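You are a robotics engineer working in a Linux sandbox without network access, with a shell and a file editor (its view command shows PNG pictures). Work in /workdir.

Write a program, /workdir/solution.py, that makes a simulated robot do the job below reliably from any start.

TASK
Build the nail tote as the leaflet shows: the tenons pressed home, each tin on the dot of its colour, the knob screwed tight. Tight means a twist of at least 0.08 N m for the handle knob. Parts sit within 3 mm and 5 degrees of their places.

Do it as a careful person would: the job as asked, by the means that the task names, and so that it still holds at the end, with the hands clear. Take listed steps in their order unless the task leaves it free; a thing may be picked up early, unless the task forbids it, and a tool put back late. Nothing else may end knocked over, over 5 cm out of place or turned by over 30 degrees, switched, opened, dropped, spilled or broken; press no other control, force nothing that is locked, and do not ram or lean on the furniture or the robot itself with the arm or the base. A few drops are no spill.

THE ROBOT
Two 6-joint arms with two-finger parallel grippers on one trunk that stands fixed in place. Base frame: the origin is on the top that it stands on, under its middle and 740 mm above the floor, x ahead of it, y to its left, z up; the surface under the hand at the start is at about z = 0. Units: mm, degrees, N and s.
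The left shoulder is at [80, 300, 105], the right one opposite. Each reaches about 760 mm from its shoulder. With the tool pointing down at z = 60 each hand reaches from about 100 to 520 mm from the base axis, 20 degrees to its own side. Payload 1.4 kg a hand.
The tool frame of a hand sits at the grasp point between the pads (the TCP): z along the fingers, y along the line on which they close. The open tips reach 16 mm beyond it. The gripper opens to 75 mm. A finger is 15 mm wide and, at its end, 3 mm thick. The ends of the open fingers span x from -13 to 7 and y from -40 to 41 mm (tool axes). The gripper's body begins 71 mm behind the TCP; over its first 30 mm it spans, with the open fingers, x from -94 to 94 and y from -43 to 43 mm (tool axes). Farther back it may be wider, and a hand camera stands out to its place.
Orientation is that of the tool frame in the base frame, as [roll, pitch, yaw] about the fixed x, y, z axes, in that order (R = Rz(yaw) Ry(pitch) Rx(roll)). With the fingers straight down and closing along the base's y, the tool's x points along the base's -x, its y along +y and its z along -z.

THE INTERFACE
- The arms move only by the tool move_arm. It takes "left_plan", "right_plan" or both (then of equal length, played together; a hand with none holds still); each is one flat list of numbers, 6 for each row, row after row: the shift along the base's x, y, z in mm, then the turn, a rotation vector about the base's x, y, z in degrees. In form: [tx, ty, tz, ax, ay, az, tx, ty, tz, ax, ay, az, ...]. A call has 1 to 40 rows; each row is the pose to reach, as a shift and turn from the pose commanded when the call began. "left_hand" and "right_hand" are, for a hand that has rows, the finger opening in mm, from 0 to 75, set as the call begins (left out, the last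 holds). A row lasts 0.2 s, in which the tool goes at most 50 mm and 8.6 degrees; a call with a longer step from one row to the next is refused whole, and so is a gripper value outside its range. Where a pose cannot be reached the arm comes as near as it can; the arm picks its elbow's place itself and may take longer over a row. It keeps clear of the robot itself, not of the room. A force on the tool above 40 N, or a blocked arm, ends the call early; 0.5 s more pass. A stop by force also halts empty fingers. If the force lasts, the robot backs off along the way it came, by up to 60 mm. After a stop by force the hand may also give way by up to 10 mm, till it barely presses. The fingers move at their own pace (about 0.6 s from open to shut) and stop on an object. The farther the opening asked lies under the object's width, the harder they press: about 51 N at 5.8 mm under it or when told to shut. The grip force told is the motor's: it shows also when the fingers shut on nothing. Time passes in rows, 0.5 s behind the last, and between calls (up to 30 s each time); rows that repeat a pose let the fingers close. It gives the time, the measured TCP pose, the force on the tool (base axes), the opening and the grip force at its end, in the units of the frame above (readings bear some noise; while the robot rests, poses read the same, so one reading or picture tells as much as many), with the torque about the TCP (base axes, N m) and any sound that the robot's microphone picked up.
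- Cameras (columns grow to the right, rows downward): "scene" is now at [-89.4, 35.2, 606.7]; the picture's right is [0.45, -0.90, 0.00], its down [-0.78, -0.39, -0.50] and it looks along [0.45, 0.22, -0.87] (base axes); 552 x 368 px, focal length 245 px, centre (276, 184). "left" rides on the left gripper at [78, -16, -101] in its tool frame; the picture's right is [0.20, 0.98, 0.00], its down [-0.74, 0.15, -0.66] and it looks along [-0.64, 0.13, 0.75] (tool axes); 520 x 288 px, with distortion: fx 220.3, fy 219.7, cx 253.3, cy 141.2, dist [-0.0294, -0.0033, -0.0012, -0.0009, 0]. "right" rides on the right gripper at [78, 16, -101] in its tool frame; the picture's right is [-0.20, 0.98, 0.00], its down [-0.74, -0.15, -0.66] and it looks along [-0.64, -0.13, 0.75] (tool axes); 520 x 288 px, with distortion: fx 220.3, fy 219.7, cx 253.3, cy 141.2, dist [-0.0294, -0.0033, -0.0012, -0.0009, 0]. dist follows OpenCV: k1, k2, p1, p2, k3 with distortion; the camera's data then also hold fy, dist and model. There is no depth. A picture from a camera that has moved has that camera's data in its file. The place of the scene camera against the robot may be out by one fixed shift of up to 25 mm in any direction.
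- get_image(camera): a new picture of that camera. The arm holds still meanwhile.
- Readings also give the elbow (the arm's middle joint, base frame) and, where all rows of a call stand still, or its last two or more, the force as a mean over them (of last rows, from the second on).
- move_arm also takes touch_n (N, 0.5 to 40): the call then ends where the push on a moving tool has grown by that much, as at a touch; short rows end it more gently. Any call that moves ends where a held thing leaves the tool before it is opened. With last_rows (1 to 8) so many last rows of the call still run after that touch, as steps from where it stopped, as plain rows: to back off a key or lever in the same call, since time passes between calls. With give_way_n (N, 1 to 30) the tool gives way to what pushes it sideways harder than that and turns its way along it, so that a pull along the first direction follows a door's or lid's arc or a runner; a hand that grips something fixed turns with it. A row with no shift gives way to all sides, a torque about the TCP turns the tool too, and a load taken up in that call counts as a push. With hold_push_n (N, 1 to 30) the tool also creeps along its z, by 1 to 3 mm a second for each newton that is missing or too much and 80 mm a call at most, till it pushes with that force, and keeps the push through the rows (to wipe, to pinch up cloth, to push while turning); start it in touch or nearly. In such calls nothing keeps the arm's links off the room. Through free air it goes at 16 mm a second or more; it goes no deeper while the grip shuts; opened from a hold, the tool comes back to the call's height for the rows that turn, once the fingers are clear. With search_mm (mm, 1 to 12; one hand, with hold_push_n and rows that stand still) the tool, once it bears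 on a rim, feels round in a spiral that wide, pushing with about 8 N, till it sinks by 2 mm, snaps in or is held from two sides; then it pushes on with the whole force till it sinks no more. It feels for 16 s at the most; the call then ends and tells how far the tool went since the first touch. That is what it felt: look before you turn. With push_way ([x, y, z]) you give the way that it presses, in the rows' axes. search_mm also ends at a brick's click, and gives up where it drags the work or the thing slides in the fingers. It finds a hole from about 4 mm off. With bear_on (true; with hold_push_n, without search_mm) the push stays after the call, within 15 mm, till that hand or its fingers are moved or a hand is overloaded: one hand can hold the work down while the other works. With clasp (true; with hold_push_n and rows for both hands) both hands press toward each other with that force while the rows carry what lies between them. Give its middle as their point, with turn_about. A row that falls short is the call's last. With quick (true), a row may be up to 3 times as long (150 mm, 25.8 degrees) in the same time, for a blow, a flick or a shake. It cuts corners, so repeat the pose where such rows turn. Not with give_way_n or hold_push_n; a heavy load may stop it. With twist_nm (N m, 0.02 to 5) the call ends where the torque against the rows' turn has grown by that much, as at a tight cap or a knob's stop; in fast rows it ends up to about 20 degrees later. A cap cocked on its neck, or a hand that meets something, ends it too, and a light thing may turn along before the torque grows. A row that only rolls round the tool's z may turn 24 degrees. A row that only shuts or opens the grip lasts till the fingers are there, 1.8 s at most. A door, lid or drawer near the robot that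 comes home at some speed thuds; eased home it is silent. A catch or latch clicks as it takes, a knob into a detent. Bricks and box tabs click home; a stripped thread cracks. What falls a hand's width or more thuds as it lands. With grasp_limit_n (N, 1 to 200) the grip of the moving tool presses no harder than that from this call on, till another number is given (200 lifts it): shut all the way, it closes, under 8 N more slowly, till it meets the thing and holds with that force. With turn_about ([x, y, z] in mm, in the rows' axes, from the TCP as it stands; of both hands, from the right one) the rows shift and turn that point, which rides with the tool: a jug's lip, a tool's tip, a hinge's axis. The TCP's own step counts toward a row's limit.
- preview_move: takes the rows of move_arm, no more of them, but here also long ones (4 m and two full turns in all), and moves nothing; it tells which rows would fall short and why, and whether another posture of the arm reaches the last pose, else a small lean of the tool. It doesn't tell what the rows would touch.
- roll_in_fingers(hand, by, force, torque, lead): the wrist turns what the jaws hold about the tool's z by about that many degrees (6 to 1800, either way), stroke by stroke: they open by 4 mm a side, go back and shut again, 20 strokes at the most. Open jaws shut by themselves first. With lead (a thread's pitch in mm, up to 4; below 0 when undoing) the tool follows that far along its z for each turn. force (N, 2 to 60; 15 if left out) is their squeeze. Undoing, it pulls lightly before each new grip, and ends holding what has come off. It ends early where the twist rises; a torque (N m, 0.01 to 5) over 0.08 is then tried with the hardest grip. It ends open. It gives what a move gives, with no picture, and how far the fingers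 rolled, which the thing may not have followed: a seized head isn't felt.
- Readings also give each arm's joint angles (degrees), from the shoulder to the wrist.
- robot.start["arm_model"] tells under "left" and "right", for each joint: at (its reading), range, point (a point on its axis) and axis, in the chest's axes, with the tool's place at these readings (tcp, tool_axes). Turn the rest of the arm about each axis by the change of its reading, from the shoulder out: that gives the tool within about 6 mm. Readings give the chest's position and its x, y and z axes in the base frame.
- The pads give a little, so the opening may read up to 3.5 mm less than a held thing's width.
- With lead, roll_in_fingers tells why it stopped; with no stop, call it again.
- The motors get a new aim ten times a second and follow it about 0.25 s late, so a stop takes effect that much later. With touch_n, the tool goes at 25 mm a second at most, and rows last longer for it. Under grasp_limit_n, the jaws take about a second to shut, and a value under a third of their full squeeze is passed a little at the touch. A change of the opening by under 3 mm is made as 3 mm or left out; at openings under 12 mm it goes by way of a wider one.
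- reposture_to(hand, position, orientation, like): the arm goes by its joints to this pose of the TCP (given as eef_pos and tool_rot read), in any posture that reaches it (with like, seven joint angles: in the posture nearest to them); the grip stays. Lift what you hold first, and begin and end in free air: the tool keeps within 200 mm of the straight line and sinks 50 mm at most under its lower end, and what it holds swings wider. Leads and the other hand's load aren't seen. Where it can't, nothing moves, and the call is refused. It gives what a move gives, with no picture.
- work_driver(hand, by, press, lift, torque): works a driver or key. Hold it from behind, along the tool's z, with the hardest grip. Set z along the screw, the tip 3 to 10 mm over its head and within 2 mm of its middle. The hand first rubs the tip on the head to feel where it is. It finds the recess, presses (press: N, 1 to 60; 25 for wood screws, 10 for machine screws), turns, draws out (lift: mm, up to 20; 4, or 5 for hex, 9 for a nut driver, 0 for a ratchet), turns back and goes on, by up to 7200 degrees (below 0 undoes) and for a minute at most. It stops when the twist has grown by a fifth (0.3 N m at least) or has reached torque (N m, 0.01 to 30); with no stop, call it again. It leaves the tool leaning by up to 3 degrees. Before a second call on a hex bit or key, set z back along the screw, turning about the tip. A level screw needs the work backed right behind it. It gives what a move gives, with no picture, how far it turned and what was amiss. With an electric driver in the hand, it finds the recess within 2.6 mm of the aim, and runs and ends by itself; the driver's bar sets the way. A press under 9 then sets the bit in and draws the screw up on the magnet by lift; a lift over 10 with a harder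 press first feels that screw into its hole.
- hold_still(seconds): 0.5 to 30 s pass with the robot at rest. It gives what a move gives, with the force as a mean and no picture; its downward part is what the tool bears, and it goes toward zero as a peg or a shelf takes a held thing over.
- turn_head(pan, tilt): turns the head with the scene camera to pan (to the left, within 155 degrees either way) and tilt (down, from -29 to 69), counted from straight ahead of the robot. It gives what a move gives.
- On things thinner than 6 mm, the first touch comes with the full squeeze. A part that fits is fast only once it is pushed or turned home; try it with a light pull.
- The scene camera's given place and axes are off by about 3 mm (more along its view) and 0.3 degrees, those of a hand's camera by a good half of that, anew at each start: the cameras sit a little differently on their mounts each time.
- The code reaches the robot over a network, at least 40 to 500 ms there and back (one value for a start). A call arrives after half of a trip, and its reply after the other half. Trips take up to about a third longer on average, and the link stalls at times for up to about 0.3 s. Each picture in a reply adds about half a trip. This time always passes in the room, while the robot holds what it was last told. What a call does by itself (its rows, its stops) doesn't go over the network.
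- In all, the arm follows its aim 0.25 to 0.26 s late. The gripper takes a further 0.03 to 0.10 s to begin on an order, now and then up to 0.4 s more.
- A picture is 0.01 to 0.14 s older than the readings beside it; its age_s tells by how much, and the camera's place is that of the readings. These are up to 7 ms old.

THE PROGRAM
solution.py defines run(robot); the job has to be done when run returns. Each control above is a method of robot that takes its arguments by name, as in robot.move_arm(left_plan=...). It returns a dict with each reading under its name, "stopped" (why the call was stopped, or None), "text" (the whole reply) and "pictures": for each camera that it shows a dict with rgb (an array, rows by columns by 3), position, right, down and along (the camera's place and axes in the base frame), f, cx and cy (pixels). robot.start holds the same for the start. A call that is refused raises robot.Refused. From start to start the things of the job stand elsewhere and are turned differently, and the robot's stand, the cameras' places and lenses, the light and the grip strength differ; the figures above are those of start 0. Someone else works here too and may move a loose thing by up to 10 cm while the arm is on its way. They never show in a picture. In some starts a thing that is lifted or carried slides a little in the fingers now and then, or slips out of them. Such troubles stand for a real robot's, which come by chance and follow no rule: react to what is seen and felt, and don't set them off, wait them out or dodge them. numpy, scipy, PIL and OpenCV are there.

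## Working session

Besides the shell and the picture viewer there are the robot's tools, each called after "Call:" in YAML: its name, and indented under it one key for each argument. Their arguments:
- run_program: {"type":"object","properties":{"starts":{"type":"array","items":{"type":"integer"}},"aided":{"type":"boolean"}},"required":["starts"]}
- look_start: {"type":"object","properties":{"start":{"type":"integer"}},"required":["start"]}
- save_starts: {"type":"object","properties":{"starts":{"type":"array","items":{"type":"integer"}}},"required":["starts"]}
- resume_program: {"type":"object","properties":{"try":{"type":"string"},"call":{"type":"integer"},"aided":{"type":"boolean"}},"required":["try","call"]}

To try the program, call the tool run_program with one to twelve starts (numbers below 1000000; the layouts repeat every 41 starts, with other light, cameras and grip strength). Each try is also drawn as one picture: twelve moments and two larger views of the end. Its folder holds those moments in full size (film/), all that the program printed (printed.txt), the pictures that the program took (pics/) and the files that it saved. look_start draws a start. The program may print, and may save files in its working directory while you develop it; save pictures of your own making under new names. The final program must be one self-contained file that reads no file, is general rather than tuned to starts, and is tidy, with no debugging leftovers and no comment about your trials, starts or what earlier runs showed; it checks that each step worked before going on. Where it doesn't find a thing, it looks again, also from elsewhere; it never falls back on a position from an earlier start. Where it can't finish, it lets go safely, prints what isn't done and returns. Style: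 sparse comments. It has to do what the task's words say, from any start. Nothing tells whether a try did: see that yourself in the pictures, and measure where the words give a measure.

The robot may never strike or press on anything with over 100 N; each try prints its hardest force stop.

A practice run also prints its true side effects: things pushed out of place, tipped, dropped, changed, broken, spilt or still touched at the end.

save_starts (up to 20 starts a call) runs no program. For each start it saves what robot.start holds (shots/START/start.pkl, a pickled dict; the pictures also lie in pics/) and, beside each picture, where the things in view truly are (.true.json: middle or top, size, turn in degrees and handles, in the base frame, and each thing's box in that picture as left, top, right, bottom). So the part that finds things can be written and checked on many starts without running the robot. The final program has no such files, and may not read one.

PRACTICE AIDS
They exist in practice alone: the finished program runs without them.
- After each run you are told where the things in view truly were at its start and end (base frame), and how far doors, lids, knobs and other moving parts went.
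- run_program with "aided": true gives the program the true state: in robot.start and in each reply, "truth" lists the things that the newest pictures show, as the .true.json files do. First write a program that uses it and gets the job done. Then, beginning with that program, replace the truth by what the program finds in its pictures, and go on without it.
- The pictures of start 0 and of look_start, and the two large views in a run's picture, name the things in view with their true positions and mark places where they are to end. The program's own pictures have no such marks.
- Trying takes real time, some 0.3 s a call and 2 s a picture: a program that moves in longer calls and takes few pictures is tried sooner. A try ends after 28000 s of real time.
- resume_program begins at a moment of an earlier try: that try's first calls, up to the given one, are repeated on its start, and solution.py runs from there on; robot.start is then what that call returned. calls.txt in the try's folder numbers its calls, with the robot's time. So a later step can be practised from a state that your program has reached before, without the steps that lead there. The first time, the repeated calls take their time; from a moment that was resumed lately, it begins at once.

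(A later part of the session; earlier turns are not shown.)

View /tmp/a.png

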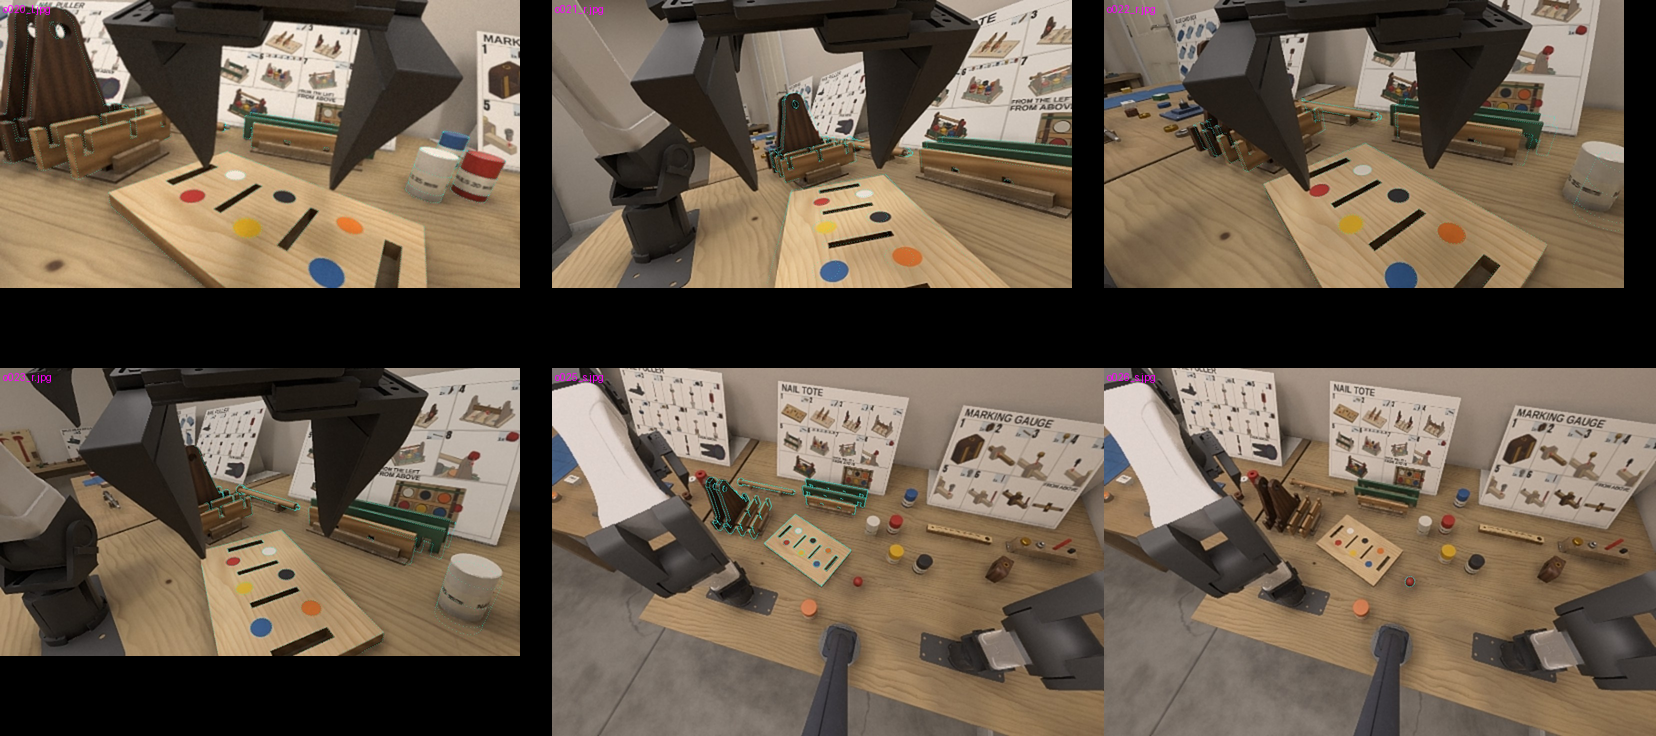

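```bash
cd /workdir/dev; wc -l src/*.py *.py
```

```text
   187 src/a_geom.py
   150 src/b_shapes.py
   123 src/c_vision.py
   235 src/d_world.py
   160 src/e_room.py
   274 src/f_rig.py
   108 src/g_find.py
   260 src/h_hands.py
   261 src/i_job.py
   228 src/j_handle.py
    75 src/k_run.py
    13 b1.py
    58 base0.py
    22 bench.py
    33 cad1.py
    25 cad2.py
    31 cad3.py
    29 cad4.py
    38 cad5.py
   136 dbg.py
    44 dry.py
    13 ex1.py
    24 ex10.py
    13 ex11.py
    37 ex12.py
     8 ex13.py
    19 ex14.py
    16 ex15.py
    30 ex16.py
    22 ex17.py
     9 ex18.py
     9 ex19.py
    23 ex2.py
    38 ex20.py
    36 ex21.py
    14 ex3.py
    20 ex4.py
    18 ex5.py
    37 ex6.py
     7 ex7.py
    12 ex8.py
    63 ex9.py
    34 f1.py
    24 f2.py
    21 f3.py
    13 f4.py
    16 fake.py
    18 k1.py
    21 k10.py
     8 k11.py
    34 k2.py
    29 k3.py
    12 k4.py
    10 k5.py
    18 k6.py
    15 k7.py
    18 k8.py
    11 k9.py
    42 kin.py
    38 lib.py
     6 m1.py
    29 m2.py
    18 m3.py
    16 mont.py
     9 off.py
     9 p1.py
    24 p2.py
    12 p3.py
    25 p4.py
     8 p5.py
    29 p6.py
    19 p7.py
    25 p8.py
    19 plot.py
    12 q1.py
     7 q10.py
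    10 q11.py
     8 q12.py
     9 q13.py
    13 q14.py
     6 q15.py
     9 q2.py
    20 q3.py
     6 q4.py
    10 q5.py
    13 q6.py
     6 q7.py
    34 q8.py
    27 q9.py
     7 sub.py
    13 t1.py
    75 vis0.py
    12 z1.py
     8 z2.py
  3893 total
```

```bash
cd /workdir/dev; cat src/a_geom.py src/b_shapes.py src/c_vision.py
```

```text
"""Builds the nail tote: floor, cross dividers, ends, long divider, sides, tins, rod, knob.

Lengths are in mm, angles in degrees, poses are 4 x 4 matrices in the base frame.
"""
import contextlib
import functools
import itertools
import re

import cv2
import numpy as np


# ---------------------------------------------------------------- geometry

UP = np.array([0.0, 0.0, 1.0])


def rotv(v):
    return cv2.Rodrigues(np.radians(np.asarray(v, float)))[0]


def vrot(R):
    v = np.array([R[2, 1] - R[1, 2], R[0, 2] - R[2, 0], R[1, 0] - R[0, 1]]) / 2
    s, c = np.linalg.norm(v), (np.trace(R) - 1) / 2
    if s < 1e-6:
        return np.degrees(v if c > 0 else cv2.Rodrigues(R)[0].ravel())
    return np.degrees(v * np.arctan2(s, c) / s)


def about(axis, angle):
    a, i, j = np.radians(angle), (axis + 1) % 3, (axis + 2) % 3
    R = np.zeros(np.shape(a) + (3, 3))
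    R[..., axis, axis] = 1
    R[..., i, i] = R[..., j, j] = np.cos(a)
    R[..., j, i] = np.sin(a)
    R[..., i, j] = -R[..., j, i]
    return R


def Rx(a):
    return about(0, a)


def Ry(a):
    return about(1, a)


def Rz(a):
    return about(2, a)


def pose(R=np.eye(3), p=(0, 0, 0)):
    T = np.zeros(R.shape[:-2] + (4, 4))
    T[..., :3, :3], T[..., :3, 3], T[..., 3, 3] = R, p, 1
    return T


def shift(x, y, z):
    return pose(p=(x, y, z))


def back_turn(R):
    return np.swapaxes(R, -1, -2)


def inv(T):
    R = back_turn(T[..., :3, :3])
    return pose(R, -(R @ T[..., :3, 3:])[..., 0])


def nudge(v):
    return pose(rotv(v[3:]), v[:3])


def offset(T):
    return np.r_[T[:3, 3], vrot(T[:3, :3])]


def apply(T, P):
    return np.asarray(P, float) @ T[:3, :3].T + T[:3, 3]


def norm(v):
    return np.linalg.norm(v, axis=-1)


def unit(v):
    return v / np.maximum(norm(v), 1e-9)[..., None]


def wrap(a, period=360):
    return (a + period / 2) % period - period / 2


def heading(v):
    return np.degrees(np.arctan2(v[..., 1], v[..., 0]))


def blend(A, B, t):
    turn = rotv(t * vrot(B[:3, :3] @ A[:3, :3].T))
    return pose(turn @ A[:3, :3], A[:3, 3] + t * (B[:3, 3] - A[:3, 3]))


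def down(yaw=0.0, tilt=0.0):
    """Fingers down, the camera looking toward yaw; tilt swings the fingers that way."""
    return Rz(yaw) @ Ry(-tilt) @ np.diag([-1.0, 1.0, -1.0])


# ---------------------------------------------------------------- arm kinematics

SIGN, OTHER = {"left": 1, "right": -1}, {"left": "right", "right": "left"}
UPPER_ARM, FOREARM, FOREARM_BEND, WRIST = 264.0, 252.2, 13.78, 74.0
HAND = np.array([44.0, 0.0, 165.7])
LIMITS = np.array([[-148, 173], [-88, 118], [24, 175], [-88, 88], [2, 178], [-118, 118]], float)


def arm_base(side):
    return np.array([60.0, 300.0 * SIGN[side], 105.0])


def links(side, q):
    """The tool's pose, and the places of shoulder, elbow and both wrist joints."""
    s, q = SIGN[side], np.moveaxis(q, -1, 0)
    A = Rz(-s * q[0])
    shoulder = arm_base(side) + A[..., 0] * 20
    elbow = shoulder + (A @ Ry(q[1]))[..., 2] * UPPER_ARM
    wrist = elbow + (A @ Ry(q[1] + q[2] - FOREARM_BEND))[..., 2] * FOREARM
    B = A @ Ry(q[1] + q[2] + q[3])
    knuckle = wrist + B[..., 2] * WRIST
    R = B @ Rx(-s * (q[4] - 90)) @ Rz(-s * q[5])
    return pose(R, knuckle + R @ HAND), (shoulder, elbow, wrist, knuckle)


def fk(side, q):
    return links(side, q)[0]


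def ik(side, T):
    """Joint angles for a tool pose; the elbow comes out straight where the pose is too far."""
    s, R = SIGN[side], T[..., :3, :3]
    w = T[..., :3, 3] - R @ HAND - arm_base(side)
    swing = heading(w)
    R = Rz(-swing) @ R
    pitch = (heading(R[..., ::-2, 2]) + 60) % 360 - 60
    bend = np.degrees(np.arcsin(np.clip(-R[..., 1, 2], -1, 1)))
    u = np.stack([w[..., 2], norm(w[..., :2]) - 20], -1) - Ry(pitch)[..., ::-2, 2] * WRIST
    e = np.arccos(np.clip((norm(u) ** 2 - UPPER_ARM ** 2 - FOREARM ** 2) / (2 * UPPER_ARM * FOREARM), -1, 1))
    q1 = heading(u) - np.degrees(np.arctan2(FOREARM * np.sin(e), UPPER_ARM + FOREARM * np.cos(e)))
    q2 = np.degrees(e) + FOREARM_BEND
    roll = heading((Rx(-bend) @ Ry(-pitch) @ R)[..., 0])
    return np.stack([-s * swing, q1, q2, pitch - q1 - q2, 90 - s * bend, -s * roll], -1)


def slack(q):
    """Degrees left to the nearest joint limit; a straight elbow and a wrist over the arm's base count as limits too."""
    pitches = np.radians(np.cumsum(q[..., 1:4], -1) - [0, FOREARM_BEND, 0])
    outreach = 20 + np.sin(pitches) @ [UPPER_ARM, FOREARM, WRIST]
    spare = np.minimum((q - LIMITS[:, 0]) * [1, 1, 0.4, 1, 1, 1], LIMITS[:, 1] - q).min(-1)
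    return np.minimum(spare, (outreach - 90) / 5)


def jacobian(side, q):
    """Shift (mm) and turn (degrees) of the TCP, in base axes, for each degree of each joint."""
    T, (shoulder, elbow, wrist, knuckle) = links(side, q)
    s = SIGN[side]
    B = Rz(-s * q[0]) @ Ry(q[1] + q[2] + q[3])
    axes = np.array([[0, 0, -s], B[:, 1], B[:, 1], B[:, 1], -s * B[:, 0], -s * T[:3, 2]])
    points = np.array([arm_base(side), shoulder, elbow, wrist, knuckle, knuckle])
    return np.vstack([np.radians(np.cross(axes, T[:3, 3] - points)).T, axes.T])


def burden(side, q):
    """The torque (N m) that the arm's own weight puts on each joint."""
    T, (shoulder, elbow, wrist, knuckle) = links(side, q)
    B = Rz(-SIGN[side] * q[0]) @ Ry(q[1] + q[2] + q[3])
    at = np.array([(shoulder + elbow) / 2, (elbow + wrist) / 2, (wrist + knuckle) / 2, knuckle + 60 * T[:3, 2]])
    weight = np.array([13.0, 10.0, 4.4, 10.0])
    joints = zip((shoulder, elbow, wrist, knuckle), (B[:, 1],) * 3 + (-SIGN[side] * B[:, 0],))
    torque = [weight[k:] @ (at[k:] - p) @ [a[1], -a[0], 0] / 1000 for k, (p, a) in enumerate(joints)]
    return np.r_[0, torque, 0]


def sag(side, q):
    return burden(side, q) * [0, 0.04, 0.05, 0.14, 0.12, 0]


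# ---------------------------------------------------------------- the parts

class Solid:
    """A body made from a flat outline, in its own frame, with points along its edges.

    An edge of kind 0 shows only as a silhouette, 1 is a crease, 2 a flat mark. The faces that meet there have
    the normals n1, n2 and reach as far as w1, w2.
    """

    def __init__(self, frame, box, loops, edges):
        self.frame, self.back, self.box = frame, inv(frame), np.array(box, float)
        self.corner = np.min(loops[0], 0) - 20
        mask = np.zeros(np.ceil((np.max(loops[0], 0) + 20 - self.corner) * 2).astype(int)[::-1], np.uint8)
        for k, loop in enumerate(loops):
            cv2.fillPoly(mask, [np.round((loop - self.corner) * 32).astype(np.int32)], int(k == 0), shift=4)
        self.field = (cv2.distanceTransform(1 - mask, cv2.DIST_L2, 5) - cv2.distanceTransform(mask, cv2.DIST_L2, 5)) / 2
        rows = []
        for a, b, *faces, kind in edges:
            length = norm(b - a)
            n = max(1, round(length / 2.5))
            rows += [np.r_[a + (b - a) * (k + 0.5) / n, unit(b - a), np.ravel(faces), kind, length / n] for k in range(n)]
        rows = np.array(rows)
        self.points, self.kind, self.step = apply(frame, rows[:, :3]), rows[:, 18], rows[:, 19]
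        self.way, self.n1, self.n2, self.w1, self.w2 = (rows[:, k:k + 3] @ frame[:3, :3].T for k in range(3, 18, 3))
        self.corners = apply(frame, list(itertools.product(*self.box.T)))
        ticks = (np.linspace(a, b, int((b - a) / 18) + 2) for a, b in self.box.T)
        grid = apply(frame, list(itertools.product(*ticks)))
        self.bulk = np.r_[grid[self.distance(grid) < 1], self.points[::len(self.points) // 43 + 1]]

    def flat_distance(self, P):
        cell = (P - self.corner) * 2
        inside = np.clip(cell, 0, np.array(self.field.shape[::-1]) - 1)
        index = np.round(inside).astype(int)
        return self.field[index[..., 1], index[..., 0]] + 0.4 * norm(cell - inside)

    def hides(self, eye, P):
        """Which of the points the body hides from the eye."""
        ray, out = unit(P - eye), np.zeros(len(P), bool)
        way = ray @ self.frame[:3, :3]
        t = (self.box[:, None] - apply(self.back, eye)) / np.where(abs(way) < 1e-9, 1e-9, way)
        t0, t1 = np.maximum(t.min(0).max(1), 0), np.minimum(t.max(0).min(1), norm(P - eye) - 1)
        i = np.flatnonzero(t0 < t1)
        if len(i):
            t = t0[i, None] + (t1 - t0)[i, None] * np.linspace(0.03, 0.97, 14)
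            out[i] = (self.distance(eye + ray[i, None] * t[..., None]) < -1).any(1)
        return out


class Prism(Solid):
    """An outline drawn out along z."""

    def __init__(self, outline, low, high, frame=np.eye(4), holes=(), marks=()):
        loops, edges = [np.array(outline, float), *(hole[::-1] for hole in holes)], []
        for loop in loops:
            for a, b, c in self.runs(loop):
                n1, n2 = np.cross(unit(b - a), UP), np.cross(unit(c - b), UP)
                edges += [(a + z * UP, b + z * UP, n1, s * UP, s * (low - high) * UP, -15 * n1, 1)
                          for z, s in ((low, -1), (high, 1))]
                edges.append((b + low * UP, b + high * UP, n1, n2, a - b, c - b, n1 @ n2 < 0.8))
        edges += [(a + high * UP, b + high * UP, UP, UP, UP, UP, 2) for loop in marks for a, b, _ in self.runs(loop)]
        super().__init__(frame, [[*loops[0].min(0), low], [*loops[0].max(0), high]], loops, edges)

    @staticmethod
    def runs(loop):
        loop = np.c_[loop, np.zeros(len(loop))]
        return zip(loop, np.roll(loop, -1, 0), np.roll(loop, -2, 0))

    def distance(self, P):
        P = apply(self.back, P)
        flat, tall = self.flat_distance(P[..., :2]), np.maximum(self.box[0, 2] - P[..., 2], P[..., 2] - self.box[1, 2])
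        return np.where((flat > 0) & (tall > 0), np.hypot(flat, tall), np.maximum(flat, tall))


class Lathe(Solid):
    """A profile of (radius, z) turned about z; where it runs straight through a point, that ring is a mark."""

    def __init__(self, profile, frame=np.eye(4)):
        profile, edges = np.array(profile, float), []
        line = np.insert(profile, 1, 0, 1)
        before, after = Rz(-4.5), Rz(4.5)
        for a, b, c in zip(line, line[1:], line[2:]):
            n1, n2 = np.cross([0, 1, 0], unit(b - a)), np.cross([0, 1, 0], unit(c - b))
            kind = 2 if n1 @ n2 > 0.999 else n1 @ n2 < 0.6
            facet = [(before @ b, after @ b, n1, n2, a - b, c - b, kind)]
            facet += [(after @ b, after @ c, n2, after @ after @ n2, UP, UP, 0)] * int(c[0] > 0)
            edges += [(*(np.array(edge[:6]) @ R), edge[6]) for edge in facet for R in Rz(np.arange(0, 360, 9))]
        (radius, high), low = profile.max(0), profile[:, 1].min()
        super().__init__(frame, [[-radius, -radius, low], [radius, radius, high]],
                         [np.r_[profile, profile[::-1] * [-1, 1]]], edges)

    def distance(self, P):
        P = apply(self.back, P)
        return self.flat_distance(np.stack([norm(P[..., :2]), P[..., 2]], -1))


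def circle(r, x=0.0, y=0.0, n=40):
    a = np.arange(n) * 2 * np.pi / n
    return np.c_[x + r * np.cos(a), y + r * np.sin(a)]


def rectangle(w, h, x=0.0, y=0.0):
    return np.array([[-w, -h], [w, -h], [w, h], [-w, h]]) / 2 + [x, y]


def block(length, width, low, high):
    return Prism(rectangle(length, width), low, high)


def panel(half, thickness, holes=()):
    """An upright board, x along it and z up, from the right half of its outline."""
    outline = list(half) + [(-x, z) for x, z in half[::-1]]
    return Prism(outline, -thickness / 2, thickness / 2, pose(Rx(90)), holes)


def notch(x, width, mouth, way=1):
    a, b = x - way * width / 2, x + way * width / 2
    return [(a, mouth), (a, 20), (b, 20), (b, mouth)]


# The tote's own frame lies in the middle of the floor's top face, with x toward the knob.
FLOOR_TOP, CROSS_X, END_X, SIDE_Y, ROD_Z = 14.0, 31.0, 96.0, 58.0, 130.0
TIN_RADIUS, TIN_HEIGHT = 20.0, 58.0
DOTS = {"white": (-62.5, 29), "black": (0, 29), "orange": (62.5, 29),
        "red": (-62.5, -29), "yellow": (0, -29), "blue": (62.5, -29)}
SLOTS = [rectangle(width, 60, s * x) for x, width in ((CROSS_X, 8), (END_X, 12)) for s in (-1, 1)]
FOOT = [(30, -12), (30, 0), (72, 0), (72, 40)] + notch(SIDE_Y, 8.8, 40, -1)
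SHAPES = {
    "floor": Prism(rectangle(235.5, 149.5), -FLOOR_TOP, 0, marks=[circle(11, *at, n=24) for at in DOTS.values()] + SLOTS),
    "cross": panel(FOOT + [(4.3, 40), (4.3, 20)], 8),
    "end": panel(FOOT + [(46, 40), (23, 120), (20, 144), (9, 154)], 12, [circle(8.5, 0, ROD_Z, 24)]),
    "long": panel(notch(CROSS_X, 8.8, 0) + [(89, 0), (89, 40)], 8),
    "side": panel(notch(CROSS_X, 8.8, 0) + notch(END_X, 12.8, 0) + [(115, 0), (115, 40)], 8),
    "rod": Lathe([(0, -113), (13, -113), (13, -103), (8, -103), (8, 102), (7, 103), (3.6, 103), (3.6, 111), (0, 113)],
                 pose(Ry(90))),
    "tin": Lathe([(0, 0), *((TIN_RADIUS, z) for z in (0, 10, 34.5, TIN_HEIGHT)), (0, TIN_HEIGHT)]),
    "knob": Lathe([(0, 0), (14, 0), (14, 12), (13.2, 15), (11.4, 17.6), (8.4, 19.9), (4.5, 21.4), (0, 22)]),
}

WEIGHT = {"floor": 3.0, "end": 1.5, "tin": 1.5, "cross": 0.5, "long": 0.5, "side": 0.6}

# The racks and the leaflet stand together, in a frame at the middle of the long divider's rack.
RACKED = {"long": pose(Rz(-90), [0, 0, 4]), "side 1": pose(Rz(-90), [40, 0, 4]), "side 2": pose(Rz(-90), [80, 0, 4]),
          "cross 1": shift(-125, 207, 16), "cross 2": shift(-125, 249, 16), "end 1": shift(-125, 291, 16),
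          "end 2": shift(-125, 333, 16), "rod": pose(Rz(-90), [24, 250, 22])}
FIXTURES = [("rails", block(122, 160, 0, 20), shift(40, 0, 0)), ("rails", block(100, 170, 0, 20), shift(-125, 270, 0)),
            ("cradle", panel([(55, 3), (55, 22), (65, 22), (65, 0)], 28), pose(Rz(90), [24, 255, 0])),
            ("other kit", block(40, 230, 0, 30), shift(10, -450, 0)),
            ("other kit", block(260, 300, 0, 50), shift(-10, -660, 0))]
FIXTURES += [("board", block(40, width, 0, 320), pose(Ry(22), [134, y, -8]))
             for y, width in ((15, 430), (-565, 440), (600, 440))]
# ---------------------------------------------------------------- pictures

class View:
    """One picture, with its lens and the camera's pose as it was read."""

    def __init__(self, camera, picture):
        self.camera, self.rgb = camera, np.ascontiguousarray(picture["rgb"])
        self.height, self.width = self.rgb.shape[:2]
        u, _, v = np.linalg.svd(np.array([picture[k] for k in ("right", "down", "along")], float).T)
        self.read = pose(u @ v, picture["position"])
        self.focal = np.array([picture["f"], picture.get("fy", picture["f"])], float)
        self.centre = np.array([picture["cx"], picture["cy"]]) - 0.5
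        self.lens = np.array(picture.get("dist", np.zeros(5)), float)
        self.image = self.rgb.astype(np.float32)
        self.image *= np.clip(150 / max(np.percentile(self.image.max(2), 60), 1), 0.8, 2.5)
        self.free = np.zeros((self.height, self.width), np.uint8)
        self.free[3:-3, 3:-3] = 1
        self.slopes = {}

    def pixel(self, P):
        xy = P[..., :2] / np.maximum(P[..., 2:], 1.0)
        x, y = xy[..., 0], xy[..., 1]
        k1, k2, p1, p2 = self.lens[:4]
        r = np.minimum(x * x + y * y, 2.6)
        gain = 1 + r * (k1 + r * k2)
        bent = [x * gain + 2 * p1 * x * y + p2 * (r + 2 * x * x), y * gain + 2 * p2 * x * y + p1 * (r + 2 * y * y)]
        return np.stack(bent, -1) * self.focal + self.centre

    def ray(self, uv):
        uv = np.asarray(uv, float)
        P = np.concatenate([(uv - self.centre) / self.focal, np.ones(uv.shape[:-1] + (1,))], -1)
        for _ in range(5):
            P[..., :2] += (uv - self.pixel(P)) / self.focal
        return P

    @staticmethod
    def sample(image, uv):
        grid = uv.reshape(len(uv), -1, 2).astype(np.float32)
        out = cv2.remap(image, grid[..., 0], grid[..., 1], cv2.INTER_LINEAR, borderMode=cv2.BORDER_CONSTANT)
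        return out.reshape(uv.shape[:-1] + image.shape[2:])

    def mask(self, P):
        """Leaves out what lies behind the hull of these points, given in the camera's axes."""
        if P[:, 2].max() > 15:
            uv = self.pixel(np.maximum(P, [-np.inf, -np.inf, 15]))
            hull = cv2.convexHull(np.round(np.clip(uv, -3000, 3000)).astype(np.int32))
            cv2.fillConvexPoly(self.free, hull, 0)
            cv2.polylines(self.free, [hull], True, 0, 7)

    def edges(self, uv, normal, reach):
        """Places and strengths of the colour steps along each normal."""
        s = np.arange(-reach - 1, reach + 1.01, 0.5)
        line = uv[:, None] + normal[:, None] * s[:, None]
        across = normal[:, None, ::-1] * [-1, 1]
        profile = sum(self.sample(self.image, line + k * across) for k in (-1, 0, 1)) / 3
        step = norm(profile[:, 2:] - profile[:, :-2])
        a, b, c = step[:, :-2], step[:, 1:-1], step[:, 2:]
        peak = (b > a) & (b >= c) & (b > 7)
        place = s[2:-2] + peak * 0.25 * (a - c) / np.minimum(a - 2 * b + c, -1e-6)
        return place, peak * np.minimum(b / 35, 1)

    def edginess(self, uv, normal, blur):
        """From 0 to 1: how plainly an edge with this normal runs near each pixel."""
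        if blur not in self.slopes:
            smooth = cv2.GaussianBlur(self.image, (0, 0), 0.7)
            gx, gy = (cv2.Sobel(smooth, cv2.CV_32F, k, 1 - k) / 8 for k in (1, 0))
            xx, xy, yy = (gx * gx).sum(2), (gx * gy).sum(2), (gy * gy).sum(2)
            field = np.dstack([xx - yy, 2 * xy]) / (xx + yy + 150)[..., None] * self.free[..., None]
            self.slopes[blur] = cv2.GaussianBlur(field, (0, 0), blur)
        f = self.sample(self.slopes[blur], uv)
        nx, ny = normal[..., 0], normal[..., 1]
        return f[..., 0] * (nx * nx - ny * ny) + f[..., 1] * 2 * nx * ny


def gripper_hulls(opening):
    """Corner points of both fingers and of the gripper's body, in the tool frame."""
    finger = np.array([[6, 0, 16], [-7, 0, 16], [6, 3, 16], [-7, 3, 16], [7, 0, -66], [7, 26, -66], [7, 21, -44],
                       [-45, 0, -30], [-60, 0, -66], [-60, 20, -66]]) + [0, opening / 2, 0]
    body = [[x, y, z] for x in (-94, 8) for y in (-50, 50) for z in (-62, -85)]
    return [finger, finger * [1, -1, 1], np.array(body, float)]


class FingerOutline:
    """The silhouette of a hand's fingers in its own camera, at the tool's pose T."""

    LINES = [([6.3, 3.1, 13], [6.2, 6.15, -4], 7), ([6.45, 9.05, -16], [6.5, 18.2, -38], 10),
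             ([-9.6, -0.25, 10], [-36.5, 1.3, -20], 14), ([5.5, 0.5, 16.1], [5.5, 2.5, 16.1], 2)]

    def __init__(self, opening, T):
        rows = []
        for (a, b, n), s in itertools.product(self.LINES, (1, -1)):
            a, b = ((np.array(p) + [0, opening / 2, 0]) * [1, s, 1] for p in (a, b))
            rows += [np.r_[a + (b - a) * t, a + (b - a) * (t + 0.01)] for t in (np.arange(n) + 1) / (n + 1)]
        rows = np.array(rows)
        self.points, self.ahead, self.weight = apply(T, rows[:, :3]), apply(T, rows[:, 3:]), np.ones(len(rows))


class Outline:
    """The edge points of a shape that a camera can see, in the camera's axes."""

    def __init__(self, view, shape, T, blockers):
        look = inv(T)[:3, 3] - shape.points
        front1, front2 = (look * shape.n1).sum(1) > 0, (look * shape.n2).sum(1) > 0
        i = np.flatnonzero((front1 != front2) | (front1 & front2 & (shape.kind > 0)))
        P = apply(T, shape.points[i])
        ahead = P + shape.way[i] @ T[:3, :3].T * 0.2
        uv = view.pixel(P)
        along = view.pixel(ahead) - uv
        normal = unit(along)[:, ::-1] * [-1, 1]
        spans = [abs(((view.pixel(P + w[i] @ T[:3, :3].T) - uv) * normal).sum(1)) for w in (shape.w1, shape.w2)]
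        crease = front1[i] & front2[i] & (shape.kind[i] == 1)
        weight = np.minimum(norm(along) * 5 * shape.step[i] / 3, 1) * np.where(crease, 0.6, 1)
        keep = (P[:, 2] > 25) & ~(crease & (np.minimum(*spans) < 2.5)) & (weight > 0.05)
        rows = np.c_[P, ahead, weight][keep & (uv > 0).all(1) & (uv < [view.width, view.height]).all(1)]
        if len(rows):
            rows = rows[view.sample(view.free, view.pixel(rows[:, :3])) > 0]
        for solid, frame in blockers:
            if len(rows):
                back = inv(frame)
                rows = rows[~solid.hides(back[:3, 3], apply(back, rows[:, :3]))]
        self.points, self.ahead, self.weight = rows[:, :3], rows[:, 3:6], rows[:, 6]
```

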